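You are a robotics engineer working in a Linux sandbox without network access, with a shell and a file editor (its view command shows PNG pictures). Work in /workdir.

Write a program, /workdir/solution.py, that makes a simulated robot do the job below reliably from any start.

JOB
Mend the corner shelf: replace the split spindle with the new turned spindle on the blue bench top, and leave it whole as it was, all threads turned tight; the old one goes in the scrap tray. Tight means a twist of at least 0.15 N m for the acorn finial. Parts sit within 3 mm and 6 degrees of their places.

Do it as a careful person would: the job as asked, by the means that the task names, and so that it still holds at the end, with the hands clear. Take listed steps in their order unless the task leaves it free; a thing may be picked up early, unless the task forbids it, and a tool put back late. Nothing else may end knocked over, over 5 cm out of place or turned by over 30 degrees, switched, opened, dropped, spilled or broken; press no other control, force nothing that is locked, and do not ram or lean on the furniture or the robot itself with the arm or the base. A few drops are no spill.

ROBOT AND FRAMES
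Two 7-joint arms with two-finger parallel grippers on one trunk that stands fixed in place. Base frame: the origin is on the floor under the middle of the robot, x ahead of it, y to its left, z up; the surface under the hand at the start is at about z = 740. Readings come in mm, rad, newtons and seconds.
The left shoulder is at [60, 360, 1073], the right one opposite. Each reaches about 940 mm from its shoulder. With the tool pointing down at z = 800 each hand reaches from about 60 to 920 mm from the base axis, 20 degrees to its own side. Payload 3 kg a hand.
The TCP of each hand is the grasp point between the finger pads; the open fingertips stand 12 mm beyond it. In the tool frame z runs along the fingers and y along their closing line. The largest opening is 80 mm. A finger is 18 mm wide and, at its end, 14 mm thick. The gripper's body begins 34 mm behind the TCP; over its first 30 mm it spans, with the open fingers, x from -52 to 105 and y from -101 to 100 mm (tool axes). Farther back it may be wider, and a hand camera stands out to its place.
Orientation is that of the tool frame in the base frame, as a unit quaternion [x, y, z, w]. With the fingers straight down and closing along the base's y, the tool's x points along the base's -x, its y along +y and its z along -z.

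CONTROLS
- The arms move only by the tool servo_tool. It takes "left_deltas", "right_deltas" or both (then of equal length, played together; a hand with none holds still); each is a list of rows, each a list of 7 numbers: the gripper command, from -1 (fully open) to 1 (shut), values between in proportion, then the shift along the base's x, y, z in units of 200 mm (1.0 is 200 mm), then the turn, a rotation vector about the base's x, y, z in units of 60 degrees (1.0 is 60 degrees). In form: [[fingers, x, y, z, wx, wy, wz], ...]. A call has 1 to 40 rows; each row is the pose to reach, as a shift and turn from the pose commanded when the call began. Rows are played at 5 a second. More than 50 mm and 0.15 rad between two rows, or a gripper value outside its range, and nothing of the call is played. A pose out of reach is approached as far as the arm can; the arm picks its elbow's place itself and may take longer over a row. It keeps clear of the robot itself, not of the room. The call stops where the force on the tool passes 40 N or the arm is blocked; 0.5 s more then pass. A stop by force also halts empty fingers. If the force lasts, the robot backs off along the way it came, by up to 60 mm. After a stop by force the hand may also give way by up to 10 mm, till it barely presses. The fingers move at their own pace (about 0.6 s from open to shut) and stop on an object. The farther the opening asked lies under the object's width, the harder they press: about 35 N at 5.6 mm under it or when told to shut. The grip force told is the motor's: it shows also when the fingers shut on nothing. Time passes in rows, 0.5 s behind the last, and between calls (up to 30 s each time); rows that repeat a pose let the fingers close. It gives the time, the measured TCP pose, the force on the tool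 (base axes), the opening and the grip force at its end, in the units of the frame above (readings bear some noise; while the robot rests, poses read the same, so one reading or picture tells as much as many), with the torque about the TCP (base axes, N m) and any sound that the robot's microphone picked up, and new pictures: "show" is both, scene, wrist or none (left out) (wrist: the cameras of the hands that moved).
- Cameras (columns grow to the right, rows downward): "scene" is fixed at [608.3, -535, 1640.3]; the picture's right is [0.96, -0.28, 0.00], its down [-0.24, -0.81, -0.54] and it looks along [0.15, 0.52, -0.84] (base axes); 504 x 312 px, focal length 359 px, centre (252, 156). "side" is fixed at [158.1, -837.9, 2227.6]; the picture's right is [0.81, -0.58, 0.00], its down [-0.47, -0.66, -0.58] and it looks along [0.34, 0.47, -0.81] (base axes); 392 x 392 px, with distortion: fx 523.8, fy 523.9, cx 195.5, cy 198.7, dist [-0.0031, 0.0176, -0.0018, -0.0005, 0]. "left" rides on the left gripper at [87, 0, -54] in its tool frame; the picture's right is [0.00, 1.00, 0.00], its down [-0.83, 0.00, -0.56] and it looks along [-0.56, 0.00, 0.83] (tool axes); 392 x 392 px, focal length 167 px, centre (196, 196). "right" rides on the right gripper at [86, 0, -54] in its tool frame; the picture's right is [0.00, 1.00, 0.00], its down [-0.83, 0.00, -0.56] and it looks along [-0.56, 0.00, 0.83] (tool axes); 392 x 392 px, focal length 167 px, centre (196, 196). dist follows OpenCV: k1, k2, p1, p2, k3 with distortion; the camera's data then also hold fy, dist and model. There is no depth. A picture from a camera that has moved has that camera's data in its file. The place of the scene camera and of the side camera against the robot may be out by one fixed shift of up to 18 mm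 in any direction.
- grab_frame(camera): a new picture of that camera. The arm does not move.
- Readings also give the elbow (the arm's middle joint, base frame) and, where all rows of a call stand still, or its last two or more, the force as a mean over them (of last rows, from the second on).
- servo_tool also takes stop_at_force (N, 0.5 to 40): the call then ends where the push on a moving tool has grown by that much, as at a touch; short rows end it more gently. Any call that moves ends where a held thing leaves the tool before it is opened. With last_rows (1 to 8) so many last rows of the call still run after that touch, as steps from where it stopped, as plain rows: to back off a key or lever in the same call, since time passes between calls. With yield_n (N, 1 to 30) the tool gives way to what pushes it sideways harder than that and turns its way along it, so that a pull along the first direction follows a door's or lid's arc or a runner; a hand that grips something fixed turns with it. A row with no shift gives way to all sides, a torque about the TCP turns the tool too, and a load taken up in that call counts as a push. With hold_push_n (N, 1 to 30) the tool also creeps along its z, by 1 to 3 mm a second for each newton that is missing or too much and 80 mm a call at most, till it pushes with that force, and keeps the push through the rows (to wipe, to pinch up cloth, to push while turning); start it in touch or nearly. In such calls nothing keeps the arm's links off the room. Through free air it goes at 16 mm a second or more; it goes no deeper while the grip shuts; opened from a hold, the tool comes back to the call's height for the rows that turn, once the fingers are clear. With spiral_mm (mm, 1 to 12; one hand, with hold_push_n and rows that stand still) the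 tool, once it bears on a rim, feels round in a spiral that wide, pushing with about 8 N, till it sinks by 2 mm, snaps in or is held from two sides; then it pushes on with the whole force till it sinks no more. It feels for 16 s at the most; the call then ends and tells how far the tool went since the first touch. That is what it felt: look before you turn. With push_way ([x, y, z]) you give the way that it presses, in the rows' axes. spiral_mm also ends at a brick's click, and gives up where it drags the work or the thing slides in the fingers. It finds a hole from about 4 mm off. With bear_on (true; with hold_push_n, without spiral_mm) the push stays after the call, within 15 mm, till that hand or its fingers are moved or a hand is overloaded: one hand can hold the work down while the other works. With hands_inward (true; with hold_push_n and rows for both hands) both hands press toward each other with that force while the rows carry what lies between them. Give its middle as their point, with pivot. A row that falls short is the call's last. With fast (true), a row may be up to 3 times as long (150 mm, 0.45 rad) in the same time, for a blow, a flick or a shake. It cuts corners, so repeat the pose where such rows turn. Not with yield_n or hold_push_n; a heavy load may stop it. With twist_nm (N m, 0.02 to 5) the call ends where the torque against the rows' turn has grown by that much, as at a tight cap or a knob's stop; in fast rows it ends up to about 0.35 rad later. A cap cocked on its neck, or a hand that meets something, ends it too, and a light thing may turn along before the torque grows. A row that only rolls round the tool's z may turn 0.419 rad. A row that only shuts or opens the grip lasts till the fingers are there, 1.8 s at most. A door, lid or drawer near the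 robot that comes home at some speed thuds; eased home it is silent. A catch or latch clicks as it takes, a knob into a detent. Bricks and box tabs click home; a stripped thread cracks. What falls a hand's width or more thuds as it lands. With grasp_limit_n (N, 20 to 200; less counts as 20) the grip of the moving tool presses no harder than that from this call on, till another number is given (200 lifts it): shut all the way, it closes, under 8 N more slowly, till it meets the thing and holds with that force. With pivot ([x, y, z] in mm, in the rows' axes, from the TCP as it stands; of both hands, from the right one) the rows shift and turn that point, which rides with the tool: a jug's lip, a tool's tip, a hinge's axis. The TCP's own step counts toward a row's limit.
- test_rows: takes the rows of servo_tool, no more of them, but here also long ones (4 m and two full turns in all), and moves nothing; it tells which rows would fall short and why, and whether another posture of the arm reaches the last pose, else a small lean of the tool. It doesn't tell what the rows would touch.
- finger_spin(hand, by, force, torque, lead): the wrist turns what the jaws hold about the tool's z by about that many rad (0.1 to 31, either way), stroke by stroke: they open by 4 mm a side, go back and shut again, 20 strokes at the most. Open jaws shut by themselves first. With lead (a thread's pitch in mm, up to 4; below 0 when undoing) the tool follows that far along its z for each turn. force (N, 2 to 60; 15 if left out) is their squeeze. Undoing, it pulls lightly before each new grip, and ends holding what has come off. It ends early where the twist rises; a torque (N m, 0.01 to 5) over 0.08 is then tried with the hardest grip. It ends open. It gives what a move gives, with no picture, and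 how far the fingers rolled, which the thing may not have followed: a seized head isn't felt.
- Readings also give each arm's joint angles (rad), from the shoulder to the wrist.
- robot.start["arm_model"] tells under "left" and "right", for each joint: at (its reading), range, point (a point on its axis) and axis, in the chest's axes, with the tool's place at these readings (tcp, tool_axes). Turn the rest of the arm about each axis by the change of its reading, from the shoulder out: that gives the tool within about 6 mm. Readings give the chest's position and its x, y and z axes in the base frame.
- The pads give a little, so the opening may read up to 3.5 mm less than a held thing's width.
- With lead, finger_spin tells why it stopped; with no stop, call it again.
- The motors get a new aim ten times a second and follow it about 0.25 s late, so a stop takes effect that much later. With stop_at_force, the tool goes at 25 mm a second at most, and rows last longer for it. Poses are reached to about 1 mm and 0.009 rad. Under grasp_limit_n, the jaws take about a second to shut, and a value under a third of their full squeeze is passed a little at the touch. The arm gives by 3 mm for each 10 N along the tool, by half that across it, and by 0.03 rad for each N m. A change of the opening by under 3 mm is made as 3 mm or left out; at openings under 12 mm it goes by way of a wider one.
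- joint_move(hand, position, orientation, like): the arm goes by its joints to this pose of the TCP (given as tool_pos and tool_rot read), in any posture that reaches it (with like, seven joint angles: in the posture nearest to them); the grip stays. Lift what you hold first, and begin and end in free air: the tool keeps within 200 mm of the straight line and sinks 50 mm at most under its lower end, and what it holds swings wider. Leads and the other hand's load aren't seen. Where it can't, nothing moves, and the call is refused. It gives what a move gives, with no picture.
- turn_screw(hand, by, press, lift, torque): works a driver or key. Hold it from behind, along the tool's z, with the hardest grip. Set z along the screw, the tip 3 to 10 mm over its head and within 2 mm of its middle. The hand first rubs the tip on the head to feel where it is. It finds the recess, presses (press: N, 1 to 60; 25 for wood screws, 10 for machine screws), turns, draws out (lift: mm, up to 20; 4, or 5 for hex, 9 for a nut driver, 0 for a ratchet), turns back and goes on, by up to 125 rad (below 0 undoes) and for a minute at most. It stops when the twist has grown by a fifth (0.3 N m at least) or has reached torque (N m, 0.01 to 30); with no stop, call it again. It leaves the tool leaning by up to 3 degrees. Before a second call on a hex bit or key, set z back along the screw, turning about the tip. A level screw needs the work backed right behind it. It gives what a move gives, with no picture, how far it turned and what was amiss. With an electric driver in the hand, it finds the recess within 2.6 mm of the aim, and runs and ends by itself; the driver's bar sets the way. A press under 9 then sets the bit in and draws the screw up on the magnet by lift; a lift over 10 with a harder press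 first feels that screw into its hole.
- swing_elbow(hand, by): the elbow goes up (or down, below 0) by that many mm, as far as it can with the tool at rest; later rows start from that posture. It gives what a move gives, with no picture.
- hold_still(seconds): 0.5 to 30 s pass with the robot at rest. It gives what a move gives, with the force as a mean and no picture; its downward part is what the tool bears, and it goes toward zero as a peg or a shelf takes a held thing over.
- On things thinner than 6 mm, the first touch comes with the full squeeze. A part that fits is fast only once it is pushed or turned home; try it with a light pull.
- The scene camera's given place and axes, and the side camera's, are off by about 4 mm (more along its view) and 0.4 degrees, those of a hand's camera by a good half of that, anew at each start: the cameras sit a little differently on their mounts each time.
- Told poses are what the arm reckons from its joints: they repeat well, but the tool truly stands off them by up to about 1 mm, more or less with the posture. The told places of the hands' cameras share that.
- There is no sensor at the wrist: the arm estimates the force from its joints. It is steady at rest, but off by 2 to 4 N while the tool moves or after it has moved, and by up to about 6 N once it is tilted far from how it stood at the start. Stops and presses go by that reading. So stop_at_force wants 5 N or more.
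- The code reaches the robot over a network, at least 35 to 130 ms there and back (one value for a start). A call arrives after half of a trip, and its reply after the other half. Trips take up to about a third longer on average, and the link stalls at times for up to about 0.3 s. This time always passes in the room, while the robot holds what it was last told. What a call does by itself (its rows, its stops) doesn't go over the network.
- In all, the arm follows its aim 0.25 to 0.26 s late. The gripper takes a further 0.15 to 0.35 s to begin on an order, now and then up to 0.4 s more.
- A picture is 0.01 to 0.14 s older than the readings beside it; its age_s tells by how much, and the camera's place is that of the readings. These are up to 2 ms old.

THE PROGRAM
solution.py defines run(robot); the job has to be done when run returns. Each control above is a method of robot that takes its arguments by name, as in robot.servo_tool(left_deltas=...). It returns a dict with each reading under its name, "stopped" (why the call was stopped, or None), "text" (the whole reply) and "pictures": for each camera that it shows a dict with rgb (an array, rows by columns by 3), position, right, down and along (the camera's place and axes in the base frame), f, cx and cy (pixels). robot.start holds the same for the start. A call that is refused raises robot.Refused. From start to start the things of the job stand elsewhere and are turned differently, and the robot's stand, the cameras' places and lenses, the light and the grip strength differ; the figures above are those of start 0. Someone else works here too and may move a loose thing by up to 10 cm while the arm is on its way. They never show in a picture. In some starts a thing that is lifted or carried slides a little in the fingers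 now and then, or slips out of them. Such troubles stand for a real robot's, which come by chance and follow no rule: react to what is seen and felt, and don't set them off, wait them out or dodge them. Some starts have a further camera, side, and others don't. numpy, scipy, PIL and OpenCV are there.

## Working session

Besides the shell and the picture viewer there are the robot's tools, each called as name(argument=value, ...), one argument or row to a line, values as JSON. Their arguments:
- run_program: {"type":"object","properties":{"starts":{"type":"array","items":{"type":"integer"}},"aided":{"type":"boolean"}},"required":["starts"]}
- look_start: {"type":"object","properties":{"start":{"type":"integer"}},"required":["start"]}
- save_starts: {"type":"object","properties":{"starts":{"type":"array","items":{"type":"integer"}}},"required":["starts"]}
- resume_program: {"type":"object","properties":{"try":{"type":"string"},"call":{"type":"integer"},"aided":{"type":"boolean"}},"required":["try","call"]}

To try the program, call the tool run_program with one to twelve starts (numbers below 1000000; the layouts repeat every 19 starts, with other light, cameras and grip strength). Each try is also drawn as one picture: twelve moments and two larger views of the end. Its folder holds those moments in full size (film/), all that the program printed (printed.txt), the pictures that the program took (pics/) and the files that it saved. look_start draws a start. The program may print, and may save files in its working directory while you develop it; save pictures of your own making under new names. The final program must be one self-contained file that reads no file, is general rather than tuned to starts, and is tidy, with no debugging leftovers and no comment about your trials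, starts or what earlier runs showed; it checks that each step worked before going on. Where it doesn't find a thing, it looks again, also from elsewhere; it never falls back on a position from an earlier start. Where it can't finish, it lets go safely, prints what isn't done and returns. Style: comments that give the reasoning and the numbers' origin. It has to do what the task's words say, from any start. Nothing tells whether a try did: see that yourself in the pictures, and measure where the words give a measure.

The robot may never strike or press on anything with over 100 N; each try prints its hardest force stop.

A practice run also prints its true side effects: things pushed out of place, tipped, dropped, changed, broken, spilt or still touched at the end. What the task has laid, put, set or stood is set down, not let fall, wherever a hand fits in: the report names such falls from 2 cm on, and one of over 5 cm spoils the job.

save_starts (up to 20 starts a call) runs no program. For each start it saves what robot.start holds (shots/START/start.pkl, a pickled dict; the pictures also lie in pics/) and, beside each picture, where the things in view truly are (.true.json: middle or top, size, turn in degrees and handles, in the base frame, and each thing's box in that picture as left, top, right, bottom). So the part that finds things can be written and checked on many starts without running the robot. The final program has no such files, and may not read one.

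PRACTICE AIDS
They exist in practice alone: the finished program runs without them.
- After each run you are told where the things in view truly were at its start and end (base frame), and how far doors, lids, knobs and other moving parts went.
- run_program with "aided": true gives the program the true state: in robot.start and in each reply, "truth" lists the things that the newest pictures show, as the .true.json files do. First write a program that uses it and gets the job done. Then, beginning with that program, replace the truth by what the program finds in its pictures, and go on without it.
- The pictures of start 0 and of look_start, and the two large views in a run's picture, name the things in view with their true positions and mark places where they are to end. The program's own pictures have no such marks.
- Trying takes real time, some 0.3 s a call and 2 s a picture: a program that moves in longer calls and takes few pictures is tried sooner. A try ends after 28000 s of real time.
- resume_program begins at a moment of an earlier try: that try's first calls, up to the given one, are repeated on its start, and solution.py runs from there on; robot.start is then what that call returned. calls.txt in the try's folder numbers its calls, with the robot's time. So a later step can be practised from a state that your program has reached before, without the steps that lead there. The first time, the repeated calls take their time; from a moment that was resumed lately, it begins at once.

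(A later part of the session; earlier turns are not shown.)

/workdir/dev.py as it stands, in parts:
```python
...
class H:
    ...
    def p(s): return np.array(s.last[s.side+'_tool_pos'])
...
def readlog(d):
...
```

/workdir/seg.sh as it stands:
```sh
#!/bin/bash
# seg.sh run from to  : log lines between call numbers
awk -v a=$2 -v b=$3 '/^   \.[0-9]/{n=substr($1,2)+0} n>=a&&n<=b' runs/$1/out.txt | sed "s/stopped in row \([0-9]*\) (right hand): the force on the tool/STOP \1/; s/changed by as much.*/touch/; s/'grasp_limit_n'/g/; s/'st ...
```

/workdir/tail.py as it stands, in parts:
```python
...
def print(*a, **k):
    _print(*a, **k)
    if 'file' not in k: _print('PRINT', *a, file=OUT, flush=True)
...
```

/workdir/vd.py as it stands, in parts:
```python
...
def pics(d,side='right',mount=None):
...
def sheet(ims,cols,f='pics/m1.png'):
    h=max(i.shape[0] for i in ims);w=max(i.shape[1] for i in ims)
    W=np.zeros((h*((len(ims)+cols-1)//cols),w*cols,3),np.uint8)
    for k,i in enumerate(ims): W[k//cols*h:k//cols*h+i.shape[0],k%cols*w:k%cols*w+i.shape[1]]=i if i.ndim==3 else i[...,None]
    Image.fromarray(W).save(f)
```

```bash
cd /workdir; ./seg.sh 024_start51 0 6 330; python -c "
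from dev import *
L=readlog('runs/024_start51'); s=L[0][2]; print({k:s[k] for k in s if 'left' in k}); print(L[1][2]['text'][:500])"; for s in 53 51; do grep "STEP 1..\|FORCED\|hunt@" runs/024_start$s/out.txt | cut -c1-170 | head -24; done
```

```text
STEP 1 call 0 real 0: find the shelf, the new spindle and the tray
 .1 3s l 11 [390.2, 286.0, 1190.1] q3 -0.12 q7 0.293 F [0.0, 0.0, -1.9] w 80.1 0.1 the left forearm leant on something, up to 33 N | stopped in row 10 (left hand): the arm was blocked; the commanded pose is now the measured one
PRINT Trying to find the shelf, the new spindle and the tray: the left hand was stopped on its way to [ 360. 340. 1220.]
 .2 4s l 3 [365.4, 332.4, 1215.4] q3 -0.168 q7 0.223 F [-0.6, -0.5, -1.2] w 80.1 0.2 the left forearm leant on something, up to 25 N | stopped in row 3 (left hand): the arm was blocked (forearm on something outside); the commanded pose
PRINT Trying to find the shelf, the new spindle and the tray: the left hand was stopped on its way to [ 360. 340. 1220.]
 .3 6s l 2 [363.0, 336.0, 1216.7] q3 -0.127 q7 0.18 F [-0.5, -1.9, -0.7] w 80.1 0.1 the left forearm leant on something, up to 25 N | stopped in row 2 (left hand): the arm was blocked; the commanded pose is now the measured one
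PRINT Trying to find the shelf, the new spindle and the tray: the left hand was stopped on its way to [ 360. 340. 1220.]
 .4 7s l 2 [360.0, 339.9, 1220.1] q3 -0.131 q7 0.175 F [-0.5, -1.1, -1.9] w 80.1 0.0 
 .5 9s r 8 [467.5, -207.0, 1140.2] q3 0.279 q7 -0.098 F [-1.7, -0.7, 0.9] w 80.1 0.0 
 search@6 shelf 0.99 [ 640.06 -204.21 740. 157.55] err [-1.89 -0.41 -0.09]
{'left_tool_pos': [408.7, 37.8, 1088.2], 'left_tool_rot': [0.001, 1.0, 0.0, -0.001], 'left_ft_force': [0.0, 0.0, 0.0], 'left_wrist_torque': [0.0, 0.0, 0.0], 'left_grip_width': 80.1, 'left_gripper_force': 0.2, 'left_joint angles': [0.618, -0.232, 0.12, 2.281, 0.033, 1.093, 0.717], 'left_elbow': [59.9, 348.0, 1399.0]}
clock: 3.2
left_tool_pos: [390.2, 286.0, 1190.1]
left_tool_rot: [0.002, 1.0, -0.003, 0.001]
left_ft_force: [0.0, 0.0, -1.9]
left_wrist_torque: [0.05, -0.02, 0.23]
left_grip_width: 80.1
left_gripper_force: 0.1
left_joint angles: [0.38, -0.71, -0.12, 2.41, -0.073, 1.435, 0.293]
left_elbow: [-70.0, 423.0, 1366.0]
right_tool_pos: [479.8, -467.2, 1114.5]
right_tool_rot: [-0.001, 1.0, 0.0, 0.0]
right_ft_force: [-0.3, -1.5, -0.5]
right_wrist_torque: [0.13, -0.05, -0.08]
right_grip_width: 80.1
right_gri
STEP 1 call 0 real 0: find the shelf, the new spindle and the tray
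FORCED DROP lower rail [ 711.2 -121.7  872.8] -0.2
STEP 100 call 182 part 10
  hunt@185 lower rail 0.54 [ 701.27 -104.07  771.82   68.97] err (array([ 0.54,  1.96, -0.06]), 'tilt', 89.2, 90) 21s
FORCED DROP first finial [ 488.4 -163.4  875.6] -0.0
STEP 101 call 207 part 12
  hunt@210 first finial 0.99 [ 481.38 -258.88  752.38  -62.15] err (array([-0.72, -0.66, -0.48]), 'tilt', 89.6, 90) 10s
  hunt@218 first finial 1.0 [ 481.26 -258.72  752.68  124.86] err (array([-0.73, -0.45, -0.2 ]), 'tilt', 89.6, 90) 8s
  hunt@274 first finial 1.0 [ 524.98 -450.6   739.99  -35.57] err (array([-0.26, -0.77, -0.01]), 'tilt', 0.9, 0) 7s
FORCED DROP split spindle [ 471.9 -152.1  913.1] 0.0
STEP 102 call 321 part 5
  hunt@324 split spindle 0.98 [ 366.86 -155.74  747.7     3.75] err (array([-0.22, -0.23, -0.1 ]), 'tilt', 89.7, 90) 8s
FORCED DROP upper rail [557.3 -32.2 872.6] -0.2
STEP 103 call 414 part 11
  hunt@417 upper rail 0.94 [ 562.93   -8.49  740.6  -167.66] err (array([ 0.01, -0.13,  0.59]), 'tilt', 1.4, 0) 16s
  hunt@438 upper rail 0.23 [ 562.04   -8.72  740.47 -168.64] err (array([-0.87,  4.97,  0.4 ]), 'tilt', 5.9, 0) 17s
  hunt@446 upper rail 0.28 [ 578.37 -192.74  820.11  157.48] err (array([-115.32,  -77.81,   56.82]), 'tilt', 15.7, 90) 17s
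  hunt@454 upper rail 0.31 [ 580.16 -194.38  816.51  156.28] err (array([-112.88,  -75.88,   51.05]), 'tilt', 42.4, 90) 14s
  hunt@463 upper rail 0.24 [ 580.79 -193.76  816.99  149.55] err (array([-112.63,  -81.56,   54.2 ]), 'tilt', 9.7, 90) 13s
  hunt@471 upper rail 0.22 [ 576.67 -186.4   817.05  157.24] err (array([-118.22,  -73.09,   53.97]), 'tilt', 3.4, 90) 15s
  hunt@479 upper rail 0.25 [ 583.14 -191.26  815.1   158.09] err (array([-110.8 ,  -75.47,   51.45]), 'tilt', 20.9, 90) 14s
  hunt@487 upper rail 0.22 [ 576.11 -185.45  816.55  159.3 ] err (array([-118.33,  -71.36,   53.42]), 'tilt', 9.3, 90) 17s
  hunt@496 upper rail 0.24 [ 561.72   -8.91  739.98 -168.71] err (array([-1.19,  5.  , -0.07]), 'tilt', 4.4, 0) 14s
  hunt@504 upper rail 0.25 [ 578.64 -191.68  817.04  157.33] err (array([-115.9 ,  -78.13,   53.99]), 'tilt', 5.3, 90) 17s
STEP 1 call 0 real 0: find the shelf, the new spindle and the tray
FORCED DROP lower rail [ 465.1 -112.2  872.6] 0.9
STEP 100 call 173 part 10
  hunt@178 lower rail 0.74 [481.56 -98.57 770.76 -15.44] err (array([-0.2 ,  0.2 , -0.44]), 'tilt', 91.1, 91) 21s
  hunt@189 lower rail 0.75 [481.43 -98.77 771.36 -24.55] err (array([-0.33,  0.01,  0.06]), 'tilt', 91.7, 91) 21s
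```

```bash
cd /workdir && python - <<'EOF'
from vd import *
import glob
ims=[np.array(Image.open(f).convert('RGB')) for f in sorted(glob.glob('runs/024_start51/film/*'))[:2]]
L=readlog('runs/024_start51')
ims+=[p['rgb'] for c,p in L[0][2]['pictures'].items()]
print([i.shape for i in ims]); sheet(ims,3)
EOF
./seg.sh 024_start53 424 440
```

```text
[(400, 640, 3), (400, 640, 3), (312, 504, 3), (392, 392, 3), (392, 392, 3), (392, 392, 3)]
 .424 818s r 7 [502.6, -22.8, 868.9] q3 -0.714 q7 -2.681 F [1.5, -1.6, -0.9] w 80.0 0.0 
 fit@425 rail 0.98 [ 562.87 -8.06 740.6 -167.65] err (([-0.05, 0.3 , 0.59]), 'tilt', 1.4, 0) 
 .426 826s r 4 [502.5, -21.5, 802.0] q3 -0.593 q7 -2.768 F [0.3, -0.7, 0.9] w 80.0 0.1 
 fit@427 rail 0.87 [ 563.13 -8.73 740.6 -167.76] err (([ 0.21, -0.37, 0.59]), 'tilt', 1.4, 0) 
 .428 832s r 1 [502.5, -21.4, 802.2] q3 -0.593 q7 -2.768 F [0.4, -0.6, 0.7] w 46.0 0.1 {g: 200} 
 .429 835s r 10 [502.5, -21.2, 754.6] q3 -0.49 q7 -2.812 F [0.2, -0.3, 1.7] w 46.0 0.0 {saf: 6} 
 .430 836s r 2 [502.2, -22.3, 753.8] q3 -0.497 q7 -2.824 F [1.0, 0.7, 0.8] w 46.0 0.1 
 .431 837s r 2 [502.6, -21.8, 754.5] q3 -0.494 q7 -2.834 F [0.1, -0.4, -0.3] w 46.0 0.0 
 .432 838s r 2 [502.5, -21.7, 754.6] q3 -0.492 q7 -2.831 F [-0.1, 0.0, -0.5] w 46.0 0.0 
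 .433 839s r 1 [501.8, -20.4, 754.3] q3 -0.492 q7 -2.836 F [1.0, 1.7, -0.3] w 28.2 32.2 {g: 200} 
 .434 840s r 1 [502.8, -22.2, 754.4] q3 -0.496 q7 -2.824 F [0.4, 0.0, -0.6] w 46.2 0.1 {g: 200} 
PRINT Trying to recover 3: the upper rail isn't between the fingers
 .435 842s r 1 [502.8, -22.2, 754.4] q3 -0.496 q7 -2.824 F [0.4, 0.0, -0.5] w 80.0 0.0 {g: 200} 
 .436 844s r 6 [502.2, -22.6, 868.4] q3 -0.721 q7 -2.679 F [-0.3, -1.0, -1.6] w 80.0 0.1 
 .437 846s r 7 [581.7, 5.6, 889.9] q3 -0.543 q7 -3.375 F [-1.2, -1.5, 0.4] w 80.0 0.0 
 .439 849s r 13 [576.0, -30.0, 891.1] q3 -0.843 q7 -2.002 F [1.1, -0.2, -1.0] w 80.0 0.0 
```

View /workdir/pics/m1.png

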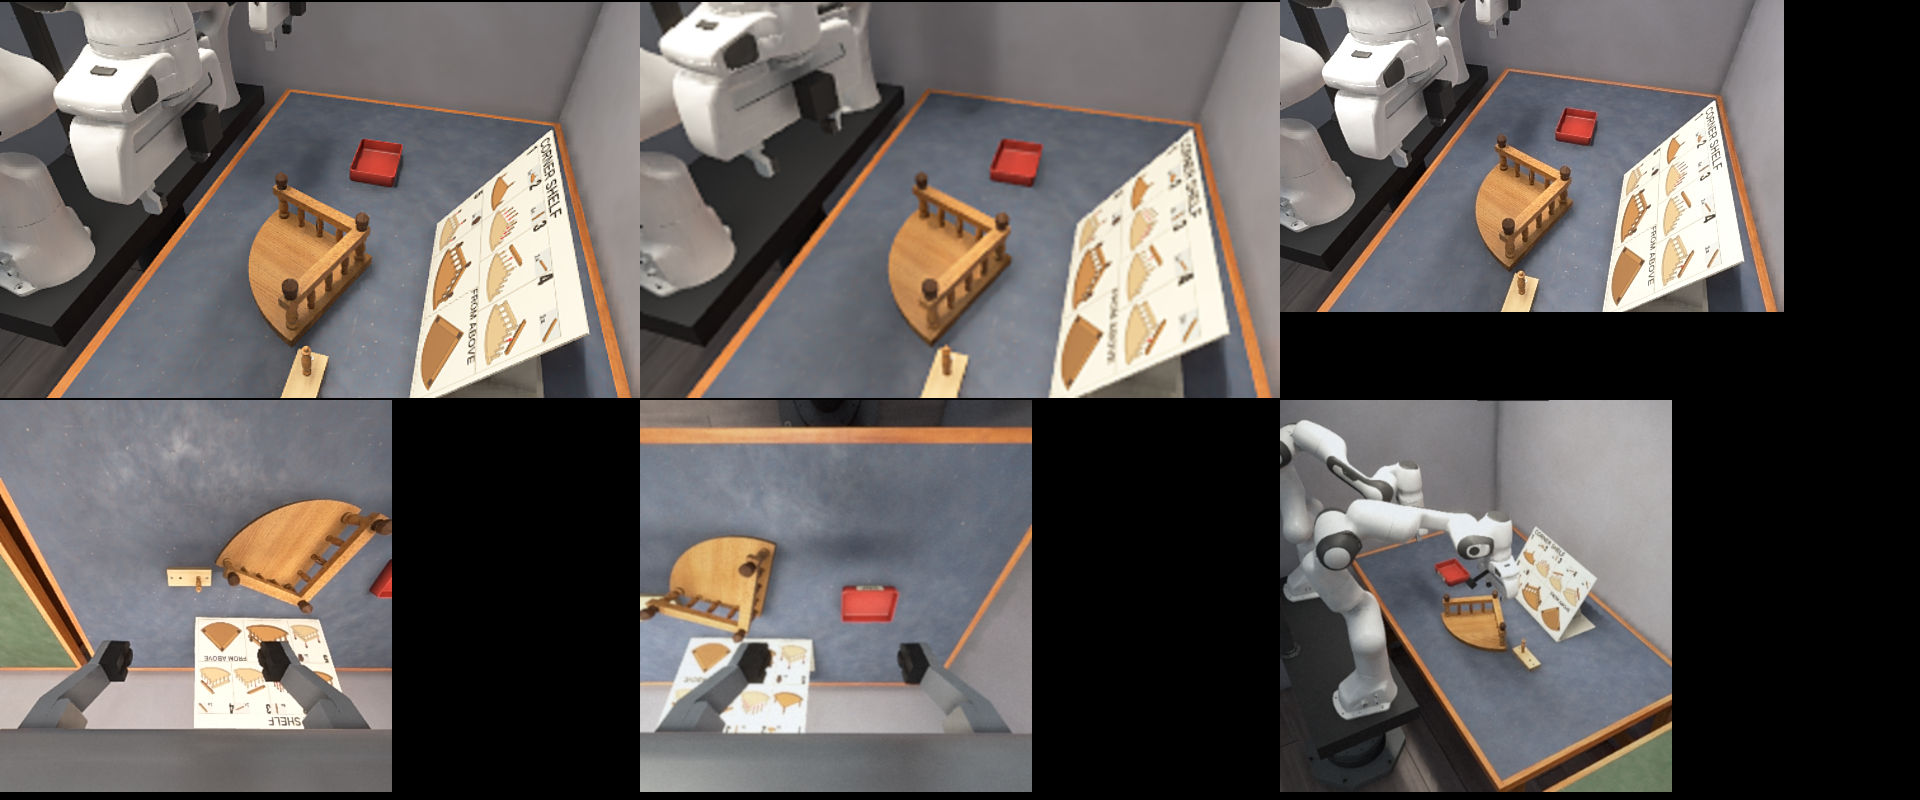

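```bash
cd /workdir && ./seg.sh 024_start51 170 174; ./seg.sh 024_start51 184 188;  ./seg.sh 024_start51 196 210 | head -50; python - <<'EOF'
from vd import *
P=pics('runs/024_start51')
for i,p,t in P:
    if i>160: print(i,[(x['centre'],x['tilt']) for x in t if 'split' in x['name'] or 'lower' in x['name']])
sheet([cv2.resize(p.rgb.astype(np.uint8),None,fx=1.3,fy=1.3) for i,p,t in P if i in (178,180,182,184)]+[cv2.resize(P[-1][1].rgb.astype(np.uint8),None,fx=1.3,fy=1.3)],3)
EOF
```

```text
 .170 395s r 7 [433.0, -120.1, 873.1] q3 2.339 q7 -1.644 F [-0.9, -1.4, -1.5] w 23.8 35.0 
 .171 396s r 2 [465.1, -112.2, 872.6] q3 2.36 q7 -1.74 F [-0.3, -1.3, -0.1] w 23.8 35.2 
FORCED DROP lower rail [ 465.1 -112.2 872.6] 0.9
 .172 403s r 20 [465.4, -113.1, 872.4] q3 1.703 q7 -2.34 F [-0.8, -3.1, 0.5] w 31.9 0.0 heard: thud
 .173 404s r 1 [465.6, -112.7, 872.4] q3 1.703 q7 -2.339 F [-0.4, -1.5, -0.3] w 0.0 27.7 {g: 200} 
STEP 100 call 173 part 10
 .174 408s r 17 [359.2, -339.5, 1220.3] q3 0.642 q7 -0.782 F [-0.9, -2.2, 0.2] w 0.0 26.5 
 .185 452s r 12 [430.4, -10.0, 868.3] q3 0.661 q7 -1.066 F [-1.1, -0.8, -0.7] w 80.1 0.2 
 fit@186 rail 0.68 [480.91 -98.57 770.76 -15.74] err (([-0.81, 0.18, -0.44]), 'tilt', 91.1, 91) 
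 .187 454s r 1 [430.5, -10.0, 868.3] q3 0.661 q7 -1.068 F [-1.0, -0.7, -0.7] w 80.1 0.1 {g: 200} 
 .188 457s r 12 [509.7, -78.3, 889.6] q3 1.019 q7 -2.738 F [-1.9, -1.4, -1.4] w 80.1 0.2 
 .196 492s r 6 [430.5, -9.6, 868.9] q3 0.541 q7 1.382 F [-1.3, -1.2, -0.3] w 80.1 0.0 
 fit@197 rail 0.6 [481.75 -98.91 771.36 -24.41] err (([-0.02, -0.11, 0.06]), 'tilt', 91.7, 91) 
 .198 501s r 3 [430.7, -10.1, 818.8] q3 0.45 q7 1.463 F [-0.6, -1.8, -0.8] w 80.1 0.1 
 fit@199 rail 0.78 [481.44 -98.33 771.36 -24.5 ] err (([-0.32, 0.45, 0.06]), 'tilt', 91.7, 91) 
 .200 507s r 1 [430.7, -10.1, 819.0] q3 0.45 q7 1.463 F [-0.6, -1.8, -0.7] w 45.9 0.0 {g: 200} 
 .201 509s r 10 [431.3, -10.2, 771.5] q3 0.351 q7 1.531 F [-2.0, -1.9, -0.5] w 45.9 0.1 {saf: 6} 
 .202 510s r 2 [429.8, -9.5, 770.6] q3 0.347 q7 1.543 F [-1.0, -1.1, 0.1] w 45.9 0.0 
 .203 511s r 2 [430.7, -9.4, 772.0] q3 0.351 q7 1.539 F [-1.6, -2.0, -0.8] w 45.9 0.1 
 .204 513s r 1 [430.6, -9.4, 771.7] q3 0.353 q7 1.531 F [-1.6, -1.5, -0.6] w 17.9 35.1 {g: 200} 
 .205 515s r 4 [430.1, -9.4, 782.5] q3 0.37 q7 1.52 F [-2.2, -0.6, -0.4] w 17.9 34.7 
 inhand@206 upper gallery rail [-14.2 76.3 33.8] tilt 0
 fit@206 held rail 0.0 [-101.86 -9. 1.52] err (([-9.27, 3.69, -5.13]), 'tilt', 89.8, 90) 
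 fit@206 held rail 0.0 [-97.81 -9. -2.43] err (([-12.94, 5.37, -1.17]), 'tilt', 89.8, 90) 
 fit@206 held rail 0.0 [-99.81 -9. -2.46] err (([-11.13, 4.53, -1.15]), 'tilt', 89.8, 90) 
 fit@206 held rail 0.0 [-101.81 -9. -2.48] err (([-9.31, 3.69, -1.13]), 'tilt', 89.8, 90) 
 fit@206 held rail 0.0 [-103.81 -9. -2.5 ] err (([-7.5 , 2.85, -1.11]), 'tilt', 89.8, 90) 
 fit@206 held rail 0.0 [-105.81 -9. -2.53] err (([-5.68, 2.01, -1.09]), 'tilt', 89.8, 90) 
 fit@206 held rail 0.0 [-97.86 -9. 1.57] err (([-12.9 , 5.37, -5.17]), 'tilt', 89.8, 90) 
 fit@206 held rail 0.0 [-99.86 -9. 1.54] err (([-11.08, 4.53, -5.15]), 'tilt', 89.8, 90) 
 fit@206 held rail 0.0 [-101.86 -9. 1.52] err (([-9.27, 3.69, -5.13]), 'tilt', 89.8, 90) 
 fit@206 held rail 0.0 [-103.86 -9. 1.5 ] err (([-7.45, 2.85, -5.11]), 'tilt', 89.8, 90) 
 fit@206 held rail 0.0 [-105.86 -9. 1.47] err (([-5.64, 2.01, -5.09]), 'tilt', 89.8, 90) 
 fit@206 held rail 0.0 [-97.9 -9. 5.57] err (([-12.85, 5.36, -9.17]), 'tilt', 89.8, 90) 
 fit@206 held rail 0.0 [-99.9 -9. 5.54] err (([-11.04, 4.52, -9.15]), 'tilt', 89.8, 90) 
 fit@206 held rail 0.0 [-101.9 -9. 5.52] err (([-9.22, 3.68, -9.13]), 'tilt', 89.8, 90) 
 fit@206 held rail 0.0 [-103.9 -9. 5.5] err (([-7.41, 2.84, -9.11]), 'tilt', 89.8, 90) 
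 fit@206 held rail 0.0 [-105.9 -9. 5.47] err (([-5.59, 2. , -9.09]), 'tilt', 89.8, 90) 
 .207 517s r 4 [430.0, -9.0, 802.9] q3 0.401 q7 1.494 F [-1.5, -2.3, -1.3] w 17.9 35.2 
PRINT Trying to recover 0: the hand has no room or reach for that
PRINT Trying to recover 0: the hand has no room or reach for that
PRINT Trying to recover 0: the hand has no room or reach for that
PRINT Trying to recover 0: the hand has no room or reach for that
PRINT Trying to recover 0: the hand has no room or reach for that
PRINT Trying to recover 0: the hand has no room or reach for that
PRINT 0 lower rail FAILED 179s
166 [([395.0, -543.0, 761.0], 0), ([549.0, -166.0, 790.0], 0)]
178 [([488.0, -92.0, 771.0], 91), ([556.0, -163.0, 791.0], 13)]
180 [([488.0, -92.0, 771.0], 91), ([556.0, -163.0, 791.0], 13)]
182 [([488.0, -92.0, 771.0], 91), ([556.0, -163.0, 791.0], 13)]
184 [([488.0, -92.0, 771.0], 91), ([556.0, -163.0, 791.0], 13)]
186 [([488.0, -92.0, 771.0], 91), ([556.0, -163.0, 791.0], 13)]
189 [([488.0, -92.0, 771.0], 91), ([556.0, -163.0, 791.0], 13)]
191 [([488.0, -92.0, 771.0], 91), ([556.0, -163.0, 791.0], 13)]
193 [([488.0, -92.0, 771.0], 91), ([556.0, -163.0, 791.0], 13)]
195 [([488.0, -92.0, 771.0], 91), ([556.0, -163.0, 791.0], 13)]
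197 [([488.0, -92.0, 771.0], 91), ([556.0, -163.0, 791.0], 13)]
199 [([488.0, -92.0, 771.0], 91), ([556.0, -163.0, 791.0], 13)]
206 [([530.0, -55.0, 786.0], 90), ([868.0, 392.0, 748.0], 90)]
```

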